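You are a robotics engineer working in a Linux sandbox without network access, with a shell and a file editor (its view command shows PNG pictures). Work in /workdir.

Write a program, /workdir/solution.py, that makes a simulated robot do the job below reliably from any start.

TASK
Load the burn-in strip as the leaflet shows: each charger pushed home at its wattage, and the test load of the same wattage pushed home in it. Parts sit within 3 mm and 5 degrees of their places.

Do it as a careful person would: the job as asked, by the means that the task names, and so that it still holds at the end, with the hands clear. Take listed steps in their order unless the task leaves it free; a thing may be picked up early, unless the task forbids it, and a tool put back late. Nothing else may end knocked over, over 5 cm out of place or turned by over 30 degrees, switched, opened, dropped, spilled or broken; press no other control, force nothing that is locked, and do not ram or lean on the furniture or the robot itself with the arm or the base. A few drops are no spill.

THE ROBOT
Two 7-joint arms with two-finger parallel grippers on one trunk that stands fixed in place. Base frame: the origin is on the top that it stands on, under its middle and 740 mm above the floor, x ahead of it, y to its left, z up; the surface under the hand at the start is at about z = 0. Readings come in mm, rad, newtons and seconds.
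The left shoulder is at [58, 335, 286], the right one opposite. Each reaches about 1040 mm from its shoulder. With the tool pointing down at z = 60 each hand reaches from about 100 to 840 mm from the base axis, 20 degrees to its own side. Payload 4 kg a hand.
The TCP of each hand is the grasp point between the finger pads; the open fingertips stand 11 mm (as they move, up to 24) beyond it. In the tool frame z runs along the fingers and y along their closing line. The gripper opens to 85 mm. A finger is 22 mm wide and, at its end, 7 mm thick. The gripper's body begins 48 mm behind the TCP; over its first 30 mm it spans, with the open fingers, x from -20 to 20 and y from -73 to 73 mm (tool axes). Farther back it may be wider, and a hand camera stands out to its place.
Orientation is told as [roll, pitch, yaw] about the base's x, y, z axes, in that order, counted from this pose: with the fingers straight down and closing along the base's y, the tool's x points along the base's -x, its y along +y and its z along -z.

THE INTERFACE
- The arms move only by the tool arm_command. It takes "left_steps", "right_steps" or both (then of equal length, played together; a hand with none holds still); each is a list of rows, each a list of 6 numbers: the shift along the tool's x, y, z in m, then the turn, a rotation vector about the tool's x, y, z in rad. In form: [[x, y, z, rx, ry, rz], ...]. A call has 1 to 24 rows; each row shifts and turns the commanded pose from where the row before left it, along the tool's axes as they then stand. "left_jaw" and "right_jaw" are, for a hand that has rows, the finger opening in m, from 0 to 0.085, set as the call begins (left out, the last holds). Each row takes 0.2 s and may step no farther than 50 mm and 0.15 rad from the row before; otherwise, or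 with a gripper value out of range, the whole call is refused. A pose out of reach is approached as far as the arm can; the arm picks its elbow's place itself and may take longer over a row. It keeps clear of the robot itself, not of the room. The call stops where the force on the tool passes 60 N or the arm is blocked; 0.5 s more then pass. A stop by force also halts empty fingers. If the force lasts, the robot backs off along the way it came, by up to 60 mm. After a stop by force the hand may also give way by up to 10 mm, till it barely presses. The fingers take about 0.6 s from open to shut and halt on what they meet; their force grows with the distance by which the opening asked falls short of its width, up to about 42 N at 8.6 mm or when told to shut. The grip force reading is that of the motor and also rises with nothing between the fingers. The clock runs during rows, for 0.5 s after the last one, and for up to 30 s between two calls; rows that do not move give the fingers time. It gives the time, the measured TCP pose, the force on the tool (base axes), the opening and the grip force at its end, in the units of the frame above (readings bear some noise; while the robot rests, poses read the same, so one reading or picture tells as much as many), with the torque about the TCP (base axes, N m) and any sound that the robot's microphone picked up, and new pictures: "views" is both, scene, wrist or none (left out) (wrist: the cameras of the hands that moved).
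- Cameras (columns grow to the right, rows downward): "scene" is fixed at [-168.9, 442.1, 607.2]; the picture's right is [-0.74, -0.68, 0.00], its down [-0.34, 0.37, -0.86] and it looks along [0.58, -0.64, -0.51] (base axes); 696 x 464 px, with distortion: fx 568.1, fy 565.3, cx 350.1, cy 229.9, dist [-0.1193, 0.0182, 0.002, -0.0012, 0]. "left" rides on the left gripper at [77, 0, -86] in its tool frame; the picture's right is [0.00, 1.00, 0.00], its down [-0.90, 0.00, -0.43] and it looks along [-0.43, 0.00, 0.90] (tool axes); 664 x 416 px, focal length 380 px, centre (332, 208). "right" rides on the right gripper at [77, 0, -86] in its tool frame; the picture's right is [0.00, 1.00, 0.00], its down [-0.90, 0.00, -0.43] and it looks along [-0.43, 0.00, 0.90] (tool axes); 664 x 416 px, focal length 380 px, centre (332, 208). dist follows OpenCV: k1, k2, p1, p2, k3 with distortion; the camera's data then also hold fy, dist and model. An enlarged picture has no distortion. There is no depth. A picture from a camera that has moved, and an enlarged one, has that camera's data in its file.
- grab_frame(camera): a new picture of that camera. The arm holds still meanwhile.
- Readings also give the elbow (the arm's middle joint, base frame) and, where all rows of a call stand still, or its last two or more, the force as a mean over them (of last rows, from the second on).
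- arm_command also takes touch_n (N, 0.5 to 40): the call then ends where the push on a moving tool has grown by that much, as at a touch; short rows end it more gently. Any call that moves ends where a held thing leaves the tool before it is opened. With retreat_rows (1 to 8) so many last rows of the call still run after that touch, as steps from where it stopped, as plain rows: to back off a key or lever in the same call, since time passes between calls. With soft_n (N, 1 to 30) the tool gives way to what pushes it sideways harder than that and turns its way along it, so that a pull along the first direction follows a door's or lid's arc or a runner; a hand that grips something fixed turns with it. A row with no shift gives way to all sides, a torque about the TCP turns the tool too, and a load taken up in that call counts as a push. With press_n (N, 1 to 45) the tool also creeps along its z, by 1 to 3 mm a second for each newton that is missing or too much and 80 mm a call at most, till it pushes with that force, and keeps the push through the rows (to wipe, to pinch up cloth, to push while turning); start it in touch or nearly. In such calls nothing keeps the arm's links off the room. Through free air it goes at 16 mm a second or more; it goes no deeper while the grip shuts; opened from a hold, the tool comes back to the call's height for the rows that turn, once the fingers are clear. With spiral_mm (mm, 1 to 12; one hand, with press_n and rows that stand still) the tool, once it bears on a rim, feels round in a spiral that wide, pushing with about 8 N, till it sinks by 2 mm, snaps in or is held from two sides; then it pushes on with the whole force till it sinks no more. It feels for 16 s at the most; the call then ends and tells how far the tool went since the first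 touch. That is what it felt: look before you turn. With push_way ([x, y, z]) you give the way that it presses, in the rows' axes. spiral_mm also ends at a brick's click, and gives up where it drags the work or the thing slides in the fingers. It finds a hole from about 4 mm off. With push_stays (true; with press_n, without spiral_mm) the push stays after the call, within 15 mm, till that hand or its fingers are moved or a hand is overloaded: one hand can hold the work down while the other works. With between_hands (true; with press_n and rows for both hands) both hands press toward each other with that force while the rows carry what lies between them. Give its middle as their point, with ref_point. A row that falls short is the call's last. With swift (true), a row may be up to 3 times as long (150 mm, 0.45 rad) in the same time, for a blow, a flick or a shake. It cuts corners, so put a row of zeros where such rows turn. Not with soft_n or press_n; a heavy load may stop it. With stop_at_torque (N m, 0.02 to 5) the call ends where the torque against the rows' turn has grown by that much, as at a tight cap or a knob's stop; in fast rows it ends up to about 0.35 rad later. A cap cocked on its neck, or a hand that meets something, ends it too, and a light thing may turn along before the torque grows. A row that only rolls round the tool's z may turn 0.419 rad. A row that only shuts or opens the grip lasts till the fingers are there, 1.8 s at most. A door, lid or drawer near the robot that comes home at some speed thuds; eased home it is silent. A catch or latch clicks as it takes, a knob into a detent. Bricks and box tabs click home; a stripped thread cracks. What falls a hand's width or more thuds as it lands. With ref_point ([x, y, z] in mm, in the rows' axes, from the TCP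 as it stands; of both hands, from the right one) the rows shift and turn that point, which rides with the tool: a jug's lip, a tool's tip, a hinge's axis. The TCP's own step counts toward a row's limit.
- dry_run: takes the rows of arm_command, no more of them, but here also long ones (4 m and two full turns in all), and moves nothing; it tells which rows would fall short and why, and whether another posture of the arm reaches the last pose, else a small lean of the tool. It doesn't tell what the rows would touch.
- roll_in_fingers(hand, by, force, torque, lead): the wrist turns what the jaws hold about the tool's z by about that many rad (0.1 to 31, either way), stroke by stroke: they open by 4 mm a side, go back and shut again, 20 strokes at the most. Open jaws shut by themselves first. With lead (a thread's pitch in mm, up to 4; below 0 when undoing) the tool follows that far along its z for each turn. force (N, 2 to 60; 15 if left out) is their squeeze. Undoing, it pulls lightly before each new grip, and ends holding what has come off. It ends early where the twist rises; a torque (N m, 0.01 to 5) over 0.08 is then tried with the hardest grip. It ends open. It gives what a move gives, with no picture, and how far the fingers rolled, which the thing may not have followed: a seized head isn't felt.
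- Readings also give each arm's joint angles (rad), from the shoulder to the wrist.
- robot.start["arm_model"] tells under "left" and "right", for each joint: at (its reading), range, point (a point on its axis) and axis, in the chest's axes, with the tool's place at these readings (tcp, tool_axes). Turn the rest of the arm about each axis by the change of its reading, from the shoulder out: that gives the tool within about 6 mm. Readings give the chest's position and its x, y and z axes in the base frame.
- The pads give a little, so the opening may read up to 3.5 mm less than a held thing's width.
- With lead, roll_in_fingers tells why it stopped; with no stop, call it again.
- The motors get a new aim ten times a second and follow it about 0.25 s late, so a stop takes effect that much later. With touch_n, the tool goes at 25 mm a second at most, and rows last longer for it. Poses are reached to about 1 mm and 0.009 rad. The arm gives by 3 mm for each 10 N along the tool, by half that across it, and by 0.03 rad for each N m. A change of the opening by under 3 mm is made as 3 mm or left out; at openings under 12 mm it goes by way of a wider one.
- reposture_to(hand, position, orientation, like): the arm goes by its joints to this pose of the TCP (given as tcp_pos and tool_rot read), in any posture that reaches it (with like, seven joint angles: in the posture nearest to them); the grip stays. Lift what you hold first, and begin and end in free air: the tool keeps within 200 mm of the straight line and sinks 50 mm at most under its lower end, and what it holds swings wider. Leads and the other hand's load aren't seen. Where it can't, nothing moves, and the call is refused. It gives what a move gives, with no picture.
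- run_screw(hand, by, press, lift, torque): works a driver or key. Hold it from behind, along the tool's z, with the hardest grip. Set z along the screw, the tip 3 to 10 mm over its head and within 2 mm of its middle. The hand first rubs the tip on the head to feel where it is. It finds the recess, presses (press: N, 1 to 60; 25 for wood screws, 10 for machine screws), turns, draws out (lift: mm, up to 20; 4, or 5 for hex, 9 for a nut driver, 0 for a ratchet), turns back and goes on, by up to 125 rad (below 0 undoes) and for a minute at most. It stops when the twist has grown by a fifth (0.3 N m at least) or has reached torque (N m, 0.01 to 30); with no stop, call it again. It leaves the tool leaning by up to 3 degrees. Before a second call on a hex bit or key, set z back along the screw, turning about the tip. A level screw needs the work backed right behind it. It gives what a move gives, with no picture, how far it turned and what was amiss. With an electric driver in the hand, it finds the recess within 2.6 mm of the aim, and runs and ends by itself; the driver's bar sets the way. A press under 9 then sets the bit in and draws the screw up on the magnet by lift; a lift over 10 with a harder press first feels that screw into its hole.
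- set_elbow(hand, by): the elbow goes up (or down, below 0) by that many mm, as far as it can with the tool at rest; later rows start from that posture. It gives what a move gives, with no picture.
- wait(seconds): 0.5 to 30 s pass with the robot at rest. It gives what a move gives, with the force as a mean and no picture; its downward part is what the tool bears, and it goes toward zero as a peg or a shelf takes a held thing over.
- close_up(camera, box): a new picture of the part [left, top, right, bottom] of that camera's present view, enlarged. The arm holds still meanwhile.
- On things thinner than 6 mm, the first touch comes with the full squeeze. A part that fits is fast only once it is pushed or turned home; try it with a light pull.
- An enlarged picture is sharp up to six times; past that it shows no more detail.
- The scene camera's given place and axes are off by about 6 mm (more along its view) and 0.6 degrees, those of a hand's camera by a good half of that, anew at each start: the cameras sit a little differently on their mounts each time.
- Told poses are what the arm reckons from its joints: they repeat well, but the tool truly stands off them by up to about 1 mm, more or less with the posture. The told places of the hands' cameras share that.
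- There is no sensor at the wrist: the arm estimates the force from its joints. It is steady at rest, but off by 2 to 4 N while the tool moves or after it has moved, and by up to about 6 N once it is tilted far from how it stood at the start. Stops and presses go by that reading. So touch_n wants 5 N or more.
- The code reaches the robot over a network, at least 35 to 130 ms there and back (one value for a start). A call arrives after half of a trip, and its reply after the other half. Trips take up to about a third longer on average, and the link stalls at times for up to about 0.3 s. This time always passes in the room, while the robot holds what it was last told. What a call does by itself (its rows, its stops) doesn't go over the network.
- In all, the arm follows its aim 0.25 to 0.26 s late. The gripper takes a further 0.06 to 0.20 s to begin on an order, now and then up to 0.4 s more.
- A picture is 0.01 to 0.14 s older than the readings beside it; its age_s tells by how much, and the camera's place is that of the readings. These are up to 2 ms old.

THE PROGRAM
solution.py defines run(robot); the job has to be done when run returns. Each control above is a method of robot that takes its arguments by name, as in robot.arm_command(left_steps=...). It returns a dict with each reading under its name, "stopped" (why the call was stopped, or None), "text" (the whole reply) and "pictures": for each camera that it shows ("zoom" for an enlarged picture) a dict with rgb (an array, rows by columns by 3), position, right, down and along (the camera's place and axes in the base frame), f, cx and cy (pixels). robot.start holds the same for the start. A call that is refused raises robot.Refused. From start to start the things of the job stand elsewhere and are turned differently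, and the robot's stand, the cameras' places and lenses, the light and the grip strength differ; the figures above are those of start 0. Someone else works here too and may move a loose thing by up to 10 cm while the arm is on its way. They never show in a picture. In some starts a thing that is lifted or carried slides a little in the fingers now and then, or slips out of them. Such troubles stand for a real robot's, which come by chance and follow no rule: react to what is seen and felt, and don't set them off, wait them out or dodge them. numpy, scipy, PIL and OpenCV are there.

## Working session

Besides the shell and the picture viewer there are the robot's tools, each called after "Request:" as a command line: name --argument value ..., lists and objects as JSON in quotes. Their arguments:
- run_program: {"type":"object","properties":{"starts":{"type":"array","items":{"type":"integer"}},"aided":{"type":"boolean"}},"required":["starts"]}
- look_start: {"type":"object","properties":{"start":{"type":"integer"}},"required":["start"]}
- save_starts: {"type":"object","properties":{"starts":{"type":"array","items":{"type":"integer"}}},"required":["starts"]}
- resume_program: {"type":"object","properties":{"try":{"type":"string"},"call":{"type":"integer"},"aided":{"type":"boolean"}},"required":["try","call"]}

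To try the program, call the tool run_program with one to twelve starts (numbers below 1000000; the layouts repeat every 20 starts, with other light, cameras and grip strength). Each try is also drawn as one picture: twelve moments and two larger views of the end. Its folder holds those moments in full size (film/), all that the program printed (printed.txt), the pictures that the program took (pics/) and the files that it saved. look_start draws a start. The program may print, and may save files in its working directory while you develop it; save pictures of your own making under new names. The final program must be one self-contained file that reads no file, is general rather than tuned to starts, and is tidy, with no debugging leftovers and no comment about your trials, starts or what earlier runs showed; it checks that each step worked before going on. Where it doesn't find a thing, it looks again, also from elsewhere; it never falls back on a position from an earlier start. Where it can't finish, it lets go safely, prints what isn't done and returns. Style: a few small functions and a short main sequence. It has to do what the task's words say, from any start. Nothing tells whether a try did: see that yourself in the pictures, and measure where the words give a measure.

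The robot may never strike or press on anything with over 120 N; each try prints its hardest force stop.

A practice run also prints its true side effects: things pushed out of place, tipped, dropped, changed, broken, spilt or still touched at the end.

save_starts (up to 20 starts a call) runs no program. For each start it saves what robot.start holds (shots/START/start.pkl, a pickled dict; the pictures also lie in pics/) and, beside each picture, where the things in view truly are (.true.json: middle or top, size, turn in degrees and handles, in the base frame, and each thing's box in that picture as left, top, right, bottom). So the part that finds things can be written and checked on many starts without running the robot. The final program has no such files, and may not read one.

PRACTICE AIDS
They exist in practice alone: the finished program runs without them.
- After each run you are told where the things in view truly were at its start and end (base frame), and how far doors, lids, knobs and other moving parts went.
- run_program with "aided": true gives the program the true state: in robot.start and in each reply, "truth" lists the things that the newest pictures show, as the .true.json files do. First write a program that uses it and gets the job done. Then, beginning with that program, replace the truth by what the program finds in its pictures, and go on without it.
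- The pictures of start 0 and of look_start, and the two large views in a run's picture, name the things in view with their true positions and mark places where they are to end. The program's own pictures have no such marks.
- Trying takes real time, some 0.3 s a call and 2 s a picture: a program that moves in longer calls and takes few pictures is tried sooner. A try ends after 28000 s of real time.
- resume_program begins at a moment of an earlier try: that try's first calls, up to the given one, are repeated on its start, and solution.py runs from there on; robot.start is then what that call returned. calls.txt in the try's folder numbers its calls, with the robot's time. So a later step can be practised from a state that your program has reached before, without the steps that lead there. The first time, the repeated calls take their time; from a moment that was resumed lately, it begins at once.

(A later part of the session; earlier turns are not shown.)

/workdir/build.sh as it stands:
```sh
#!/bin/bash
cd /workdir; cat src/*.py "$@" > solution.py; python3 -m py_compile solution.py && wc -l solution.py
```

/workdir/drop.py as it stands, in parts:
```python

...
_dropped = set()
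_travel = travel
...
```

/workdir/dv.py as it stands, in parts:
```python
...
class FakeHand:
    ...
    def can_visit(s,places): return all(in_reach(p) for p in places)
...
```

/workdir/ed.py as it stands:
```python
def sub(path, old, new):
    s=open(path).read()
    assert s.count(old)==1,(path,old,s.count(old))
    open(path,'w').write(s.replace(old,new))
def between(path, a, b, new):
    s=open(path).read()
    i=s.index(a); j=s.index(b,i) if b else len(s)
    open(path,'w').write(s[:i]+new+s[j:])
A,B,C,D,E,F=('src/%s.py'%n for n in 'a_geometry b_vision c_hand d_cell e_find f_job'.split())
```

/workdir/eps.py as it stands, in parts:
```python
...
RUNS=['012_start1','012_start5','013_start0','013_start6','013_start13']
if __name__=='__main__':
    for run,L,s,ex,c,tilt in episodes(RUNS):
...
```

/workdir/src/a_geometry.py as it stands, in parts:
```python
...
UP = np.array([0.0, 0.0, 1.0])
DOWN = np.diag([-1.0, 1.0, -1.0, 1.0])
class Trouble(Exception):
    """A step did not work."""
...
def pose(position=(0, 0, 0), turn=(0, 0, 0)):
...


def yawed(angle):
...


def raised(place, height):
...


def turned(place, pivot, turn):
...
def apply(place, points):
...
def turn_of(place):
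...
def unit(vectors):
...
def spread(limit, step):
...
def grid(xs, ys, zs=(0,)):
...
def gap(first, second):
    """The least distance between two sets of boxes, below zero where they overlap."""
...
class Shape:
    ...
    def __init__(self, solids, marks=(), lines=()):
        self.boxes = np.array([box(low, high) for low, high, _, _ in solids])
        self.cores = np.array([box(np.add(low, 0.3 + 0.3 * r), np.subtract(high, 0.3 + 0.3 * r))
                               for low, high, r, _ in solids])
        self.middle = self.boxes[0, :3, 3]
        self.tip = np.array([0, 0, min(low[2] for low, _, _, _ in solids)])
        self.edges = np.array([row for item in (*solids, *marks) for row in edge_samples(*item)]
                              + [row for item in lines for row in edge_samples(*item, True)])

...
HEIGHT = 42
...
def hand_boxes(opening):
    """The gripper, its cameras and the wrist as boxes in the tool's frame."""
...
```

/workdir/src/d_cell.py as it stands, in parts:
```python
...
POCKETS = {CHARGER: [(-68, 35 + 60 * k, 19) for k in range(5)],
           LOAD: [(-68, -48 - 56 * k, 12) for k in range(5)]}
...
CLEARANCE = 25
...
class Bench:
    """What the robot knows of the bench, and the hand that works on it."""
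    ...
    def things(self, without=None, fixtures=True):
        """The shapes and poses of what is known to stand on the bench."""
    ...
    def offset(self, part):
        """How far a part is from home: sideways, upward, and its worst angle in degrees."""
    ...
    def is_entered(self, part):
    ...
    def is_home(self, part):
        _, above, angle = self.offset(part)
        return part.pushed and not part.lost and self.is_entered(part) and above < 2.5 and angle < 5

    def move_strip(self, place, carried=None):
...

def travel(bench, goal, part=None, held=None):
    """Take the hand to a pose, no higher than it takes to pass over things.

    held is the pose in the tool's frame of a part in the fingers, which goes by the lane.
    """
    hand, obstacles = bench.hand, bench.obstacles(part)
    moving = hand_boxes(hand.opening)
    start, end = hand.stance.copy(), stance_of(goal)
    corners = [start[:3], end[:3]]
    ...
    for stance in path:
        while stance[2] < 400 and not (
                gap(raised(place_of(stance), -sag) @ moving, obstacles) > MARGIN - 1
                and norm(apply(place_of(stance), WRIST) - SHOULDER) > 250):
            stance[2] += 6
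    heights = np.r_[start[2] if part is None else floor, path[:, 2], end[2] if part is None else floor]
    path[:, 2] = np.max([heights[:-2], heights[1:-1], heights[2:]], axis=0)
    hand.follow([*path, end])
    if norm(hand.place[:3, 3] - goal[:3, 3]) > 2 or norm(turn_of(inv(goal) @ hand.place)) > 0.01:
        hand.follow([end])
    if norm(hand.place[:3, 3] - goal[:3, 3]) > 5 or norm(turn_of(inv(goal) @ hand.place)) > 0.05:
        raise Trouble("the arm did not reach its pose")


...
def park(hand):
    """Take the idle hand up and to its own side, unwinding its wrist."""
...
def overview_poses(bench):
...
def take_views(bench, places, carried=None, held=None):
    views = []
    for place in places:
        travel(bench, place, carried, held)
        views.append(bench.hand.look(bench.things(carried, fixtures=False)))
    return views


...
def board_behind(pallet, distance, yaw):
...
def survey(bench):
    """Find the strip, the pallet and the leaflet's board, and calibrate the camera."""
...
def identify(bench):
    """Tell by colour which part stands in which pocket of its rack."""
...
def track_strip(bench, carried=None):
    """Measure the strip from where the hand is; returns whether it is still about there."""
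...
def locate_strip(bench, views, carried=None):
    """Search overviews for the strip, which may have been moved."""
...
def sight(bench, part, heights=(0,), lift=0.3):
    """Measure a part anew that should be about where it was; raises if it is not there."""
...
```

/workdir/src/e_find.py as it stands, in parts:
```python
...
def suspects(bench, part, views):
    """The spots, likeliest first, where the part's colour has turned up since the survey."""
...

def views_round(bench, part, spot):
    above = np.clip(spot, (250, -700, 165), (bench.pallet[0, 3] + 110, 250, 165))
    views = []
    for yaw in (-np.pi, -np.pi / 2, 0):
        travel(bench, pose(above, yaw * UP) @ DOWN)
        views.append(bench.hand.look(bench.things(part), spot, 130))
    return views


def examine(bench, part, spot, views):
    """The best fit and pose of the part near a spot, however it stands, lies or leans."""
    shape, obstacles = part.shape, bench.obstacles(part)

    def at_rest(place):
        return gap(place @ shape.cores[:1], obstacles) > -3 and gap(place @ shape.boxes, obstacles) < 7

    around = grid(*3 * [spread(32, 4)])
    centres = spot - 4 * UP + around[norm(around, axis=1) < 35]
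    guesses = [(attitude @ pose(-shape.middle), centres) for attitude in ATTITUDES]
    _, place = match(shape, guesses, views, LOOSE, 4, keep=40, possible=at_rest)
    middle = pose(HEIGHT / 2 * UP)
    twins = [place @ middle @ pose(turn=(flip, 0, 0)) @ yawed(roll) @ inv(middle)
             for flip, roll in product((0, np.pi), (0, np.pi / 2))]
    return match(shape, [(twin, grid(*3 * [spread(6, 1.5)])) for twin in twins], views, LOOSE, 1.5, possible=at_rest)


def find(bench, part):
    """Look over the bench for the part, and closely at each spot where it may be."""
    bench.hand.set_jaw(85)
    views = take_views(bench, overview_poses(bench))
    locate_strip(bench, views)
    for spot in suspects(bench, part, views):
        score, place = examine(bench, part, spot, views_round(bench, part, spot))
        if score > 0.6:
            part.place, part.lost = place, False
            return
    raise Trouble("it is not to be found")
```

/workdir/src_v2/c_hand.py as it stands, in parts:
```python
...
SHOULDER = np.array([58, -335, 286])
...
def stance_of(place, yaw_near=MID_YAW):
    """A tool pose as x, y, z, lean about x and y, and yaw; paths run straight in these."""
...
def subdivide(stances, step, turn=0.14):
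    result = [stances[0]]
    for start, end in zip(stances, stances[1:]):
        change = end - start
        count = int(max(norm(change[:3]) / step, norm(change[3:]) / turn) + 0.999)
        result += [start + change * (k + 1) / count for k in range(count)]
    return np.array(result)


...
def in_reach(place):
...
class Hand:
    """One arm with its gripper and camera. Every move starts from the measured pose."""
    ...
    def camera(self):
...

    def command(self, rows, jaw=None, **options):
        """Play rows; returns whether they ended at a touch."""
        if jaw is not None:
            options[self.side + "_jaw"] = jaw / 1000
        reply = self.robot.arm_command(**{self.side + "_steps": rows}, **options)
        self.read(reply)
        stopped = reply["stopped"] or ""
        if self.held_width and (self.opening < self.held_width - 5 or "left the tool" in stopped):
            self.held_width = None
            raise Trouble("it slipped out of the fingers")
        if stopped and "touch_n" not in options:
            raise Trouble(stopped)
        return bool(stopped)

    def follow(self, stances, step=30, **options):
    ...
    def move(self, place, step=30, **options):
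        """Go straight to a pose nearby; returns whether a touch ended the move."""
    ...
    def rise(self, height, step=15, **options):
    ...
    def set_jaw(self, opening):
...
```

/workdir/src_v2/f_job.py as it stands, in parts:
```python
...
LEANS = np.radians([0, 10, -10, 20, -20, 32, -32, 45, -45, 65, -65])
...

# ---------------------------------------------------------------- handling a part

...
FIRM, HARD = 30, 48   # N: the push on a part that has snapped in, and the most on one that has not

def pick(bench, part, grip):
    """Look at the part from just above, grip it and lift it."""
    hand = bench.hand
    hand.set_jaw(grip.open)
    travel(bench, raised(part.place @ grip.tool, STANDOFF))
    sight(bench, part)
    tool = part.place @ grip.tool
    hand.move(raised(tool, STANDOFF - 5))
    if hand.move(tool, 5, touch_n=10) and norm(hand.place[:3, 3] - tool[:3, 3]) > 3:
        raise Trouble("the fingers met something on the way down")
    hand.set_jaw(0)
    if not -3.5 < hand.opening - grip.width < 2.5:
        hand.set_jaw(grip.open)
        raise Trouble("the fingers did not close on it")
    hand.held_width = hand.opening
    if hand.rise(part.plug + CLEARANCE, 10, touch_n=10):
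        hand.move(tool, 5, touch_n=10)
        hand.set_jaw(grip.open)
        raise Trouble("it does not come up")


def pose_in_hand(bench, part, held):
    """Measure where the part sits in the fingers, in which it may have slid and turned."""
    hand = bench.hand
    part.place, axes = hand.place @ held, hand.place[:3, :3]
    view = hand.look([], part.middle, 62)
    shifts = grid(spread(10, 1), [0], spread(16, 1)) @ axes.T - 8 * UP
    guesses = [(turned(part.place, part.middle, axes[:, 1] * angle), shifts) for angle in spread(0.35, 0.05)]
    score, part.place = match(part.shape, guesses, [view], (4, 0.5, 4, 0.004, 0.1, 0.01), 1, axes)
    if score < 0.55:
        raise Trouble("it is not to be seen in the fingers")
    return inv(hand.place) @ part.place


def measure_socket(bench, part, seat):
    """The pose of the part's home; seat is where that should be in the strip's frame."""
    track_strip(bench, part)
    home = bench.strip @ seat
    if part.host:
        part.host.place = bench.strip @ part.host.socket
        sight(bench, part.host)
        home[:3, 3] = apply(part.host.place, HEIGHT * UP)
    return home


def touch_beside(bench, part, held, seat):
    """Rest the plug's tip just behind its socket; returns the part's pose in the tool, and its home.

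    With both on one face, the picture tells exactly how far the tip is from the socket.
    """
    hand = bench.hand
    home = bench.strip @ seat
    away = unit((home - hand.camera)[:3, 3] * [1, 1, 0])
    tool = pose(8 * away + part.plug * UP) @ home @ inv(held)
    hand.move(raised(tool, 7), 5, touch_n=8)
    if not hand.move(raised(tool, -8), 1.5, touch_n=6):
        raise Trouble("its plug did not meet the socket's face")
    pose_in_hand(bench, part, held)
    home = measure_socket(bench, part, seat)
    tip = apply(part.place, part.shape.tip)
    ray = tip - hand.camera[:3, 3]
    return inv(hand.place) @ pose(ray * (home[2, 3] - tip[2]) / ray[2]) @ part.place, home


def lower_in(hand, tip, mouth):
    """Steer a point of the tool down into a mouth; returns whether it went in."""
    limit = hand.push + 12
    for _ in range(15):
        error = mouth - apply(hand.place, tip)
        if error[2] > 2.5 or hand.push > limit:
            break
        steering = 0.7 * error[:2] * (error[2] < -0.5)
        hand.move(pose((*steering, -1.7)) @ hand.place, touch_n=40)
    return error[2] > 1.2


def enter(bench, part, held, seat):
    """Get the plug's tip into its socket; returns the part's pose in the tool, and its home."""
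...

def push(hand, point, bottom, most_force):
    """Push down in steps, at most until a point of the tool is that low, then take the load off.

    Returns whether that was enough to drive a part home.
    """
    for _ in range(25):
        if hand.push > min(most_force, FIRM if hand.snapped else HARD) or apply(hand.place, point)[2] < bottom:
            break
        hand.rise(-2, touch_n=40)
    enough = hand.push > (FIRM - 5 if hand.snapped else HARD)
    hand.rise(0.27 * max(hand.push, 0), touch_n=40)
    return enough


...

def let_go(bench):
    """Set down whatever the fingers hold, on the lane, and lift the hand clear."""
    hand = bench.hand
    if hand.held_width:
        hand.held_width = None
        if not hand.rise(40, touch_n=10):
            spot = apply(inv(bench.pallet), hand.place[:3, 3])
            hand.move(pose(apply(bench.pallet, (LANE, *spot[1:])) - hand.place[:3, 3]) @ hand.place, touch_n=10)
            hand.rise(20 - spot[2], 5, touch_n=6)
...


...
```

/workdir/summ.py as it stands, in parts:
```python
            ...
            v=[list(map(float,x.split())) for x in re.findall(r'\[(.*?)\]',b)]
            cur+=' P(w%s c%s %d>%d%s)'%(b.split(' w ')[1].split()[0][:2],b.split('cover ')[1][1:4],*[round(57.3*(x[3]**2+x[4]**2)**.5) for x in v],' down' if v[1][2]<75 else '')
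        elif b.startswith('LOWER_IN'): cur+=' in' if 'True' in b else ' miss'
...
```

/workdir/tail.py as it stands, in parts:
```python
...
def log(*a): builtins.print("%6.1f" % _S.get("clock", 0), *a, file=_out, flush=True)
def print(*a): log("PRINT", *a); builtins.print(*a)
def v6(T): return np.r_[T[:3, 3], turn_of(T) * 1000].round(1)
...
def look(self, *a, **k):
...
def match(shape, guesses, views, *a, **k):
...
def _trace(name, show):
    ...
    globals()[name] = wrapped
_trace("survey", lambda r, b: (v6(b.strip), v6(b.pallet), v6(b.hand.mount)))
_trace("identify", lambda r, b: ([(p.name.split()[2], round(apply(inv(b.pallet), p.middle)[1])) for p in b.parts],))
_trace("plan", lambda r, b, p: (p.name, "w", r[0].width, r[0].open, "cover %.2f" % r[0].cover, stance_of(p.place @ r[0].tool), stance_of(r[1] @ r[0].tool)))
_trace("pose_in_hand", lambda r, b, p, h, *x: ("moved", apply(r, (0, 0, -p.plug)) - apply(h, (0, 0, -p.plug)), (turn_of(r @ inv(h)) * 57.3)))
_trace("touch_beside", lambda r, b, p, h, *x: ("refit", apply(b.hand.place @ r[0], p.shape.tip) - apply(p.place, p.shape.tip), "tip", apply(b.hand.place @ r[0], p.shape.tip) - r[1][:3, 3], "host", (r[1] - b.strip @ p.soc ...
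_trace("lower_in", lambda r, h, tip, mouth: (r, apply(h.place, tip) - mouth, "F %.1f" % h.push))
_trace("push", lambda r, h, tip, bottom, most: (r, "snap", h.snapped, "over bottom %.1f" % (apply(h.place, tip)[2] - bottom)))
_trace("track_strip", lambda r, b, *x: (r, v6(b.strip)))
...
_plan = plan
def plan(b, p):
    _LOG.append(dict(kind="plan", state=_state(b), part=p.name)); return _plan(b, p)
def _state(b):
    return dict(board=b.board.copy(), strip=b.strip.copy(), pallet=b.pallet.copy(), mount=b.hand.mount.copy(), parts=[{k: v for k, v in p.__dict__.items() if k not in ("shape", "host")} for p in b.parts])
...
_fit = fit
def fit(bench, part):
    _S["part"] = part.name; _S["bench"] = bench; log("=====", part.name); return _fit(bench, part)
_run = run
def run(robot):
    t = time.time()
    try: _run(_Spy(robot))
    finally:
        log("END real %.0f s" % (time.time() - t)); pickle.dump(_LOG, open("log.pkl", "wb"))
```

```bash
cd /workdir && cat > e2.py <<'EOF'
from ed import *
sub(C,'''        count = int(max(norm(change[:3]) / step, norm(change[3:]) / turn) + 0.999)''',
'''        count = int(max(norm(change[:3]) / step, (norm(change[3:5]) + abs(change[5])) / turn) + 0.999)''')
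sub(D,'''    if norm(hand.place[:3, 3] - goal[:3, 3]) > 2 or norm(turn_of(inv(goal) @ hand.place)) > 0.01:
        hand.follow([end])
    if norm(hand.place[:3, 3] - goal[:3, 3]) > 5 or norm(turn_of(inv(goal) @ hand.place)) > 0.05:
        raise Trouble("the arm did not reach its pose")
''','''    if not hand.is_at(goal, 2, 0.01):
        hand.follow([end])
    if exact and not hand.is_at(goal, 5, 0.05):
        raise Trouble("the arm did not reach its pose")
''')
sub(D,'def travel(bench, goal, part=None, held=None):','def travel(bench, goal, part=None, held=None, exact=True):')
sub(D,'        travel(bench, place, carried, held)\n','        travel(bench, place, carried, held, exact=False)\n')
sub(C,'''    def command(self''','''    def is_at(self, place, distance, angle):
        miss = inv(place) @ self.place
        return norm(miss[:3, 3]) < distance and norm(turn_of(miss)) < angle

    def command(self''')
between(E,'def views_round(','def examine(','''def views_round(bench, part, spot):
    """Close views of a spot from three sides."""
    above = np.clip(spot, (250, -700, 165), (bench.pallet[0, 3] + 110, 250, 165))
    last = min(0, np.arctan2(*(above - SHOULDER)[1::-1]) - 0.4)
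    views = []
    for yaw in (last - np.pi, last - np.pi / 2, last):
        travel(bench, pose(above, yaw * UP) @ DOWN, exact=False)
        views.append(bench.hand.look(bench.things(part), spot, 130))
    return views


''')
between(E,'def find(',None,'''def settled(place, pivot):
    """The pose set exactly flat or upright, if it is nearly so."""
    axis = place[:3, np.abs(place[2, :3]).argmax()]
    lean = np.cross(axis, UP) * np.sign(axis[2])
    return turned(place, pivot, lean) if norm(lean) < 0.1 else place


def find(bench, part):
    """Look over the bench for the part, and closely at each spot where it may be."""
    bench.hand.set_jaw(85)
    views = take_views(bench, overview_poses(bench))
    locate_strip(bench, views)
    for spot in suspects(bench, part, views):
        score, place = examine(bench, part, spot, views_round(bench, part, spot))
        if score > 0.56:
            part.place, part.lost = settled(place, apply(place, part.shape.middle)), False
            return
    raise Trouble("it is not to be found")

''')
between(F,'LEANS =','# ---------------------------------------------------------------- handling','''LEANS = np.radians([0, 10, -10, 20, -20, 32, -32, 45, -45, 58, -58])
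STANDOFF = 45
FINGERTIPS = np.array([0, 0, 24])
FREE_SPOTS = [(40, -245, 0), (40, 245, 0)]   # on the pallet, beyond the ends of the strip
PLUGGED, STANDING, LYING = range(3)


class Grip:
    """A way to hold a part: the tool's pose in the part's frame, and the jaw's widths."""

    def __init__(self, shape, tool, axis, room, lean, slide):
        self.tool = tool
        self.width = shape.widths[axis]
        self.open = self.width + 2 * room
        self.least = (HEIGHT if axis == 2 else self.width) - 3.5
        x, _, z = apply(inv(tool) @ shape.boxes[0], grid(*[spread(0.9, 0.2)] * 3)).T
        self.cover = np.mean((np.abs(x) < 11) & (z < 22) & (z > -14))
        self.firm = self.cover > 0.4 and not slide and 20 < self.width < HEIGHT
        self.cost = (abs(lean) - 2 * self.cover + (room < 8) + abs(slide) / 20
                     + (self.width != max(shape.widths[:2])) * (0.6 + axis / 4))


def grips(shape, place, obstacles):
    """The ways in which the open fingers fit round a part as it stands or lies."""
    everything = np.concatenate([obstacles, place @ shape.cores])
    for axis, sign, lean, room, slide in product(range(3), (1, -1), LEANS, (8, 3), spread(14, 7)):
        closing, width = sign * place[:3, axis], shape.widths[axis]
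        if abs(closing[2]) > 0.75:
            continue
        upward = unit(UP - closing[2] * closing)
        tool = np.eye(4)
        tool[:3] = np.array([np.cross(upward, closing), closing, -upward,
                             apply(place, (0, 0, 30 if axis < 2 else HEIGHT - width / 2))]).T
        tool = tool @ pose((slide, 0, 0), (0, lean, 0)) @ pose((0, 0, -8))
        opened, shut, lift = hand_boxes(width + 2 * room), hand_boxes(width)[[0, 3]], 0
        while lift < 26:
            lifted = pose(lift * upward) @ tool
            lacking = 1.8 - min(gap(lifted @ opened, everything), gap(lifted @ shut, obstacles))
            if lacking < 0:
                grip = Grip(shape, inv(place) @ lifted, axis, room, lean, slide)
                if grip.cover > 0.15 and gap(pose(20 * upward) @ lifted @ opened, obstacles) > 1:
                    yield grip
                break
            lift += int(lacking) + 1


def destinations(bench, part, kind):
    """Poses of the part in its socket, either way round, or standing or lying on a free spot."""
    if kind == PLUGGED:
        return [bench.strip @ part.socket @ yawed(flip) for flip in (0, np.pi)]
    attitudes = [np.eye(4)] if kind == STANDING else [
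        pose(turn=(np.pi / 2, 0, 0)) @ yawed(quarter * np.pi / 2) for quarter in range(4)]
    places = []
    for spot, eighth, attitude in product(FREE_SPOTS, range(8), attitudes):
        place = pose(spot, eighth * np.pi / 4 * UP) @ attitude @ pose(-part.shape.middle)
        heights = (place @ part.shape.boxes)[:, 2]
        places.append(bench.pallet @ raised(place, (np.abs(heights[:, :3]).sum(1) - heights[:, 3]).max()))
    return places


def options(place, choice, goals, kind):
    """The pairs of a grip and a goal's number that are within reach, the handiest first."""
    found = []
    for grip, (number, goal) in product(choice, enumerate(goals)):
        pick, put = place @ grip.tool, goal @ grip.tool
        lean = np.arccos(np.clip(-put[2, 2], -1, 1))
        if (grip.firm and lean < 0.4 if kind == PLUGGED else lean < 1.05) and in_reach(pick) and in_reach(put):
            twist = abs(stance_of(pick)[5] + 0.7) + abs(stance_of(put)[5] + 0.7)
            effort = 2 * lean + 0.8 * number if kind == PLUGGED else lean + norm((put - pick)[:3, 3]) / 400
            found.append((grip.cost + effort + 0.05 * twist, grip, number))
    return [option[1:] for option in sorted(found, key=lambda option: option[0])]


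def plan(bench, part, place, worst=LYING):
    """A grip and a goal that bring the part from a place nearer to being plugged in, or None."""
    obstacles = bench.obstacles(part)
    choice = list(grips(part.shape, place, obstacles))
    for kind in range(worst + 1):
        goals, dead_ends = destinations(bench, part, kind), set()
        for grip, number in options(place, choice, goals, kind):
            goal = goals[number]
            pick, put, boxes = place @ grip.tool, goal @ grip.tool, hand_boxes(grip.open)
            if (number not in dead_ends and gap(put @ boxes, obstacles) > 1 and gap(put @ boxes[6:], obstacles) > 6
                    and bench.hand.can_visit([raised(pick, STANDOFF), pick, raised(put, STANDOFF), put])):
                if kind == PLUGGED or plan(bench, part, goal, kind - 1):
                    return grip, goal, kind
                dead_ends.add(number)
    return None


''')
sub(A,'''        self.edges = np.array([row for item''','''        self.widths = [2 * self.boxes[0, 0, 0], 2 * self.boxes[0, 1, 1], solids[0][1][2] - self.tip[2]]
        self.edges = np.array([row for item''')
EOF
python3 e2.py && cat > t14.py <<'EOF'
from dv import *
import sys
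rng=np.random.default_rng(int(sys.argv[1]))
def bench(k):
    b=Bench(FakeHand());b.pallet=pose((rng.choice([280,330]),rng.choice([-250,-200,-150,-100,-50]),12));b.strip=b.pallet@pose((58,0,42))
    b.board=pose((0,rng.uniform(-80,60),0))@board_behind(b.pallet,rng.uniform(143,195),rng.uniform(-.12,.12))
    for shape,pk in POCKETS.items():
        for p,j in zip([p for p in b.parts if p.shape is shape],rng.permutation(5)):
            p.place=p.pocket=b.pallet@pose(pk[j]);p.lost=False
    for p in b.parts[:k]: p.place=b.strip@p.socket
    return b,b.parts[k]
def sample(region):
    while True:
        b,p=bench(rng.integers(10));obs=b.obstacles(p)
        for _ in range(30):
            x=dict(lane=rng.uniform(-46,18),back=rng.uniform(120,160),top=rng.uniform(25,90),rack=rng.uniform(-85,-50),front=rng.uniform(-150,-90))[region]
            z=dict(lane=0,back=-12,top=42,front=0 if x>-115 else -12).get(region)
            y=rng.uniform(-170,170) if region in('back','top') else rng.uniform(-280,280)
            if region=='top' and abs(y)>150: continue
            if z is None: z=19 if y>0 else 12
            a=pose(turn=(np.pi/2,0,0))@yawed(rng.integers(4)*np.pi/2) if rng.random()<.8 else np.eye(4)
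            T=pose((x,y,0),rng.uniform(-np.pi,np.pi)*UP)@a@pose(-p.shape.middle)
            h=(T@p.shape.boxes)[:,2];T=b.pallet@raised(T,(np.abs(h[:,:3]).sum(1)-h[:,3]).max()+z)
            if gap(T@p.shape.cores,obs)>0: p.place=T;return b,p
if __name__=='__main__':
  for region in sys.argv[2].split(','):
    out=[];t=time.time()
    for _ in range(int(sys.argv[3])):
        b,p=sample(region);r=plan(b,p,p.place)
        out.append('-' if r is None else str(r[2]))
        if r is None:
            rel=inv(b.pallet)@p.place
            print('  none',region,p.name.split()[-1],b.parts.index(p),apply(rel,p.shape.middle).round(),'z',rel[:3,2].round(1),'xz %.0f'%rel[2,0],len(list(grips(p.shape,p.place,b.obstacles(p)))),flush=True)
    print(region,''.join(out),'%.0fs'%(time.time()-t),flush=True)
EOF
export OMP_NUM_THREADS=1 OPENBLAS_NUM_THREADS=1; (timeout 560 python3 t14.py 0 lane 30 > o0.txt 2>&1 & timeout 560 python3 t14.py 1 back,top 15 > o1.txt 2>&1; wait); cat o0.txt o1.txt
```

```text
lane 022002111011122222022202211210 73s
  none back load 3 [141.  21.   0.] z [0.7 0.7 0. ] xz 0 0
back 2022022-2020201 32s
  none top load 9 [ 48. -87.  76.] z [0. 0. 1.] xz 0 0
top 1211121112212-2 40s
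```

```bash
cd /workdir && cat > e3.py <<'EOF'
from ed import *
between(F,'def pick(','def measure_socket(','''def pick(bench, part, grip):
    """Look at the part from just above, grip it and lift it."""
    hand = bench.hand
    closing = (part.place @ grip.tool)[:3, 1]
    upward = unit(UP - closing[2] * closing)
    hand.set_jaw(grip.open)
    travel(bench, pose(STANDOFF * upward) @ part.place @ grip.tool)
    sight(bench, part)
    tool = part.place @ grip.tool
    hand.move(pose((STANDOFF - 5) * upward) @ tool)
    if hand.move(tool, 5, touch_n=10) and not hand.is_at(tool, 3, 0.05):
        raise Trouble("the fingers met something on the way down")
    hand.set_jaw(0)
    if not grip.least < hand.opening < grip.width + 2.5:
        hand.set_jaw(grip.open)
        raise Trouble("the fingers did not close on it")
    hand.held_width = hand.opening
    out = part.place[:3, 2] if part.place[2, 2] > 0.8 else UP
    stances = [stance_of(place, hand.stance[5]) for place in (
        pose(part.plug * out) @ tool, pose(part.plug * out + CLEARANCE * UP) @ tool)]
    if hand.follow(stances, 10, touch_n=10):
        hand.move(tool, 5, touch_n=10)
        hand.set_jaw(grip.open)
        raise Trouble("it does not come up")


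def pose_in_hand(bench, part, held):
    """Measure where the part sits in the fingers, in which it may have slid and turned."""
    hand = bench.hand
    part.place, axes = hand.place @ held, hand.place[:3, :3]
    view = hand.look([], part.middle, 62)
    shifts = grid(spread(12, 1), [0], spread(16, 1)) @ axes.T - 8 * UP
    guesses = [(turned(part.place, part.middle, axes[:, 1] * angle), shifts) for angle in spread(0.7, 0.05)]
    score, part.place = match(part.shape, guesses, [view], (4, 0.5, 4, 0.004, 0.1, 0.01), 1, axes)
    if score < 0.55:
        raise Trouble("it is not to be seen in the fingers")
    return inv(hand.place) @ part.place


''')
between(F,'def touch_beside(','def lower_in(','''def touch_beside(bench, part, held, seat):
    """Rest the plug's tip just behind its socket; returns the part's pose in the tool, and its home.

    With both on one face, the picture tells exactly how far the tip is from the socket.
    """
    hand = bench.hand
    for _ in range(3):
        home = bench.strip @ seat
        away = unit((home - hand.camera)[:3, 3] * [1, 1, 0])
        tool = pose(8 * away + part.plug * UP) @ home @ inv(held)
        hand.move(raised(tool, 7), 5, touch_n=8)
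        touched = hand.move(raised(tool, -8), 1.5, touch_n=6)
        expected = apply(hand.place @ held, part.shape.tip)
        held = pose_in_hand(bench, part, held)
        tip = apply(part.place, part.shape.tip)
        if touched and norm(tip - expected) < 5:
            home = measure_socket(bench, part, seat)
            ray = tip - hand.camera[:3, 3]
            return inv(hand.place) @ pose(ray * (home[2, 3] - tip[2]) / ray[2]) @ part.place, home
        hand.rise(15)
    raise Trouble("its plug did not come to rest on the socket's face")


''')
between(F,'def push(','def let_go(','''def push(hand, point, bottom):
    """Push down in steps, at most until a point of the tool is that low, then take the load off.

    Returns whether that was enough to drive a part home.
    """
    for _ in range(25):
        if hand.push > (FIRM if hand.snapped else HARD) or apply(hand.place, point)[2] < bottom:
            break
        hand.rise(-2, touch_n=40)
    enough = hand.push > (FIRM - 5 if hand.snapped else HARD)
    hand.rise(0.27 * max(hand.push, 0), touch_n=40)
    return enough


def plug_in(bench, part, held, seat):
    """Put the part that the fingers hold into its socket and push it home."""
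    held, home = enter(bench, part, held, seat)
    part.pushed = push(bench.hand, held[:3, 3], home[2, 3] - 2)
    if bench.hand.snapped:
        part.place = home
    else:
        pose_in_hand(bench, part, held)
        if not bench.is_entered(part):
            raise Trouble("its plug is not in the socket")


def set_down(bench, part, held, goal):
    tool = goal @ inv(held)
    travel(bench, raised(tool, CLEARANCE), part, held)
    if bench.hand.move(raised(tool, -3), 2, touch_n=6):
        bench.hand.rise(1)
    part.place = goal


def release(bench, part, opening):
    """Let go, lift the hand clear and look how the part stands."""
    bench.hand.set_jaw(opening)
    bench.hand.rise(STANDOFF)
    if bench.is_entered(part):
        track_strip(bench)
        sight(bench, part, spread(10, 2), lift=5)


def move_part(bench, part):
    """Plug the part in or, if no grip allows that, put it down where it can be gripped anew."""
    chosen = plan(bench, part, part.place)
    if not chosen:
        raise Trouble("the fingers have no room to take it")
    grip, goal, kind = chosen
    seat, held = inv(bench.strip) @ goal, inv(grip.tool)
    pick(bench, part, grip)
    if kind == PLUGGED:
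        plug_in(bench, part, held, seat)
    else:
        set_down(bench, part, held, goal)
    release(bench, part, grip.open)


def press_home(bench, part):
    """Press an entered part the rest of the way with the closed fingertips."""
    hand = bench.hand
    top = bench.strip @ part.socket @ pose(HEIGHT * UP)
    above = bench.offset(part)[1]
    for tool in (tool_above(top, FINGERTIPS, yaw) for yaw in (-np.pi / 2, 0, -np.pi)):
        if gap(tool @ hand_boxes(0)[[1, 2, 4, 5, 6, 7, 8]], bench.obstacles()) > 5 and hand.can_visit([tool]):
            break
    hand.set_jaw(0)
    travel(bench, raised(tool, above + 15))
    hand.snapped = False
    hand.move(tool, 3, touch_n=7)
    part.pushed = push(hand, FINGERTIPS, top[2, 3] - 4)
    hand.rise(10)
    release(bench, part, 50)


''')
between(F,'def fit(',None,'''def fit(bench, part):
    """Get a part home from wherever it is; returns whether it is."""
    for _ in range(20):
        try:
            if part.lost:
                find(bench, part)
            elif bench.is_home(part):
                return True
            elif bench.is_entered(part):
                press_home(bench, part)
            else:
                move_part(bench, part)
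        except Trouble as trouble:
            print(f"{part.name}: {trouble}")
            let_go(bench)
            if not part.lost:
                part.place = pose(bench.hand.place[:3, 3])
            part.lost, part.pushed = True, False
    return bench.is_home(part)


def run(robot):
    bench = Bench(Hand(robot, "right"))
    try:
        park(Hand(robot, "left"))
        survey(bench)
        identify(bench)
        for charger, load in zip(bench.parts[::2], bench.parts[1::2]):
            if fit(bench, charger):
                fit(bench, load)
        travel(bench, overview_poses(bench)[0], exact=False)
    except Trouble as trouble:
        print(f"Stopped: {trouble}")
    missing = [part.name for part in bench.parts if not bench.is_home(part)]
    print("Not done: " + ", ".join(missing) if missing else "All chargers and test loads are home.")
''')
sub(D,'''        _, above, angle = self.offset(part)
        return part.pushed and not part.lost and self.is_entered(part) and above < 2.5 and angle < 5
''','''        if part.lost or not part.pushed:
            return False
        aside, above, angle = self.offset(part)
        return aside < 6 and above < 2.5 and angle < 5
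''')
sub(C,'''        reply = self.robot.arm_command(**{self.side + "_steps": rows}, **options)
''','''        try:
            reply = self.robot.arm_command(**{self.side + "_steps": rows}, **options)
        except self.robot.Refused as refusal:
            raise Trouble(refusal) from refusal
''')
sub('tail.py','''_trace("plan", lambda r, b, p: (p.name, "w", r[0].width, r[0].open, "cover %.2f" % r[0].cover, stance_of(p.place @ r[0].tool), stance_of(r[1] @ r[0].tool)))
''','')
sub('tail.py','''def plan(b, p):
    _LOG.append(dict(kind="plan", state=_state(b), part=p.name)); return _plan(b, p)
''','''def plan(b, p, place, *a):
    if a: return _plan(b, p, place, *a)
    _LOG.append(dict(kind="plan", state=_state(b), part=p.name)); t = time.time(); r = _plan(b, p, place)
    if r: log("PLAN", p.name, "w", r[0].width, r[0].open, "cover %.2f" % r[0].cover, stance_of(p.place @ r[0].tool), stance_of(r[1] @ r[0].tool), "kind", r[2], "%.0fs" % (time.time() - t))
    return r
''')
sub('tail.py','lambda r, h, tip, bottom, most:','lambda r, h, tip, bottom:')
sub('tail.py','v6(b.hand.mount)))','v6(b.hand.mount), v6(inv(b.pallet) @ b.board)))')
sub('summ.py',"' down' if v[1][2]<75 else '')","['',' stand',' lay'][int(b.split('kind ')[1][0])])")
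sub('drop.py','def travel(bench, goal, part=None, held=None):\n    if part is None or part.name in _dropped: return _travel(bench, goal, part, held)','def travel(bench, goal, part=None, held=None, exact=True):\n    if part is None or part.name in _dropped: return _travel(bench, goal, part, held, exact)')
EOF
python3 e3.py && ./build.sh tail.py && grep -h "RELEASE" runs/013_start*/out.txt | sed -E 's/ +/ /g' | awk '{print $5,$6,$7,$8,$9,$10,$11,$12}' | head -30 | tr '\n' ';'
```

```text
1192 solution.py
black charger [ 1.07 -2.61 0.38]  ;blue charger [ 1.08 -2.02 0.42]  ;silver test load [ 0.69 -0.82 0.43] ;pink charger [161.35 -26.68 89.86]   ;pink charger [162.14 -26.86 89.92]   ;pink charger [161.24 -26.82 89.96]   ;pink charger [161.28 -26.71 89.96]   ;pink charger [160.79 -26.75 89.85]   ;pink charger [161.35 -27.02 89.96]   ;pink charger [161.3 -26.78 89.94]   ;pink charger [161.28 -26.79 89.99]   ;white charger [2.04 5.44 0.87]   ;white charger [ 1.64 -2.43 0.36]  ;gold test load [ 1.26 -2.04 0.3 ];blue charger [0.37 3.66 0.63]   ;blue charger [ 0.69 -1.17 0.3 ] ;pink charger [0.24 4.9 0.4 ]  ;pink charger [ 0.47 -0.74 0.82]  ;purple test load [156.38 -73.2 90.1 ] ;purple test load [159.41 -77.8 119.69]  ;white charger [339.88 -26.97 89.96]   ;white charger [0.42 4.31 0.43]   ;white charger [ 2.48 -3.7 1. ] ;gold test load [ 1.47 -2.41 0.87] ;black charger [0.81 2.22 0.66]   ;black charger [ 0.7 -1.79 0.27]  ;red test load [ 0.99 -2.34 0.65] ;blue charger [0.53 4.32 0.78]   ;blue charger [ 0.78 -1.28 0.26]  ;green charger [ 1.03 -2.31 0.47]  ;
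```

```bash
cd /workdir && python3 - <<'EOF'
from ed import *
sub(F,'sight(bench, part, spread(10, 2), lift=5)','sight(bench, part, spread(14, 2), lift=5)')
EOF
./build.sh tail.py && python3 -m pyflakes solution.py 2>&1 | head; cat > t15.py <<'EOF'
from t14 import *
t=time.time()
for k in range(10):
    b,p=bench(k);g,goal,kind=plan(b,p,p.place)
    print(p.name.split()[2],kind,g.width,g.open,'%.2f'%g.cover,stance_of(p.place@g.tool).round(1),stance_of(goal@g.tool).round(1))
print(time.time()-t)
EOF
python3 t15.py 3
```

```text
1192 solution.py
python3.13: No module named pyflakes
white 0 32.0 48.0 0.48 [ 262.  -155.    69.     0.    -0.    -1.6] [ 396.  -130.    92.     0.    -0.    -1.6]
gold 0 24.0 40.0 0.80 [ 212. -522.   62.    0.   -0.   -0.] [ 346. -130.  134.    0.   -0.   -0.]
black 0 32.0 48.0 0.48 [262.  115.   69.    0.   -0.   -1.6] [396.  -40.   92.    0.   -0.   -1.6]
red 0 24.0 40.0 0.76 [ 263.4 -422.    61.9    0.     0.2   -0. ] [397.4 -90.  133.9   0.    0.2  -0. ]
blue 0 32.0 48.0 0.48 [212.  -55.   69.    0.   -0.   -1.6] [ 346.  -150.    92.     0.    -0.    -1.6]
silver 0 24.0 40.0 0.80 [212. -98.  62.   0.  -0.  -0.] [346. -50. 134.   0.  -0.  -0.]
pink 0 32.0 48.0 0.48 [212.  -35.   69.    0.   -0.   -1.6] [ 346.  -310.    92.     0.    -0.    -1.6]
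purple 0 24.0 40.0 0.76 [ 263.4 -366.    61.9    0.     0.2   -0. ] [ 397.4 -210.   133.9    0.     0.2   -0. ]
green 0 32.0 48.0 0.48 [262.  125.   69.    0.   -0.   -1.6] [ 396.  -270.    92.     0.    -0.    -1.6]
orange 0 24.0 40.0 0.80 [ 262. -204.   62.    0.   -0.   -0.] [ 396. -220.  134.    0.   -0.   -0.]
7.933382034301758
```

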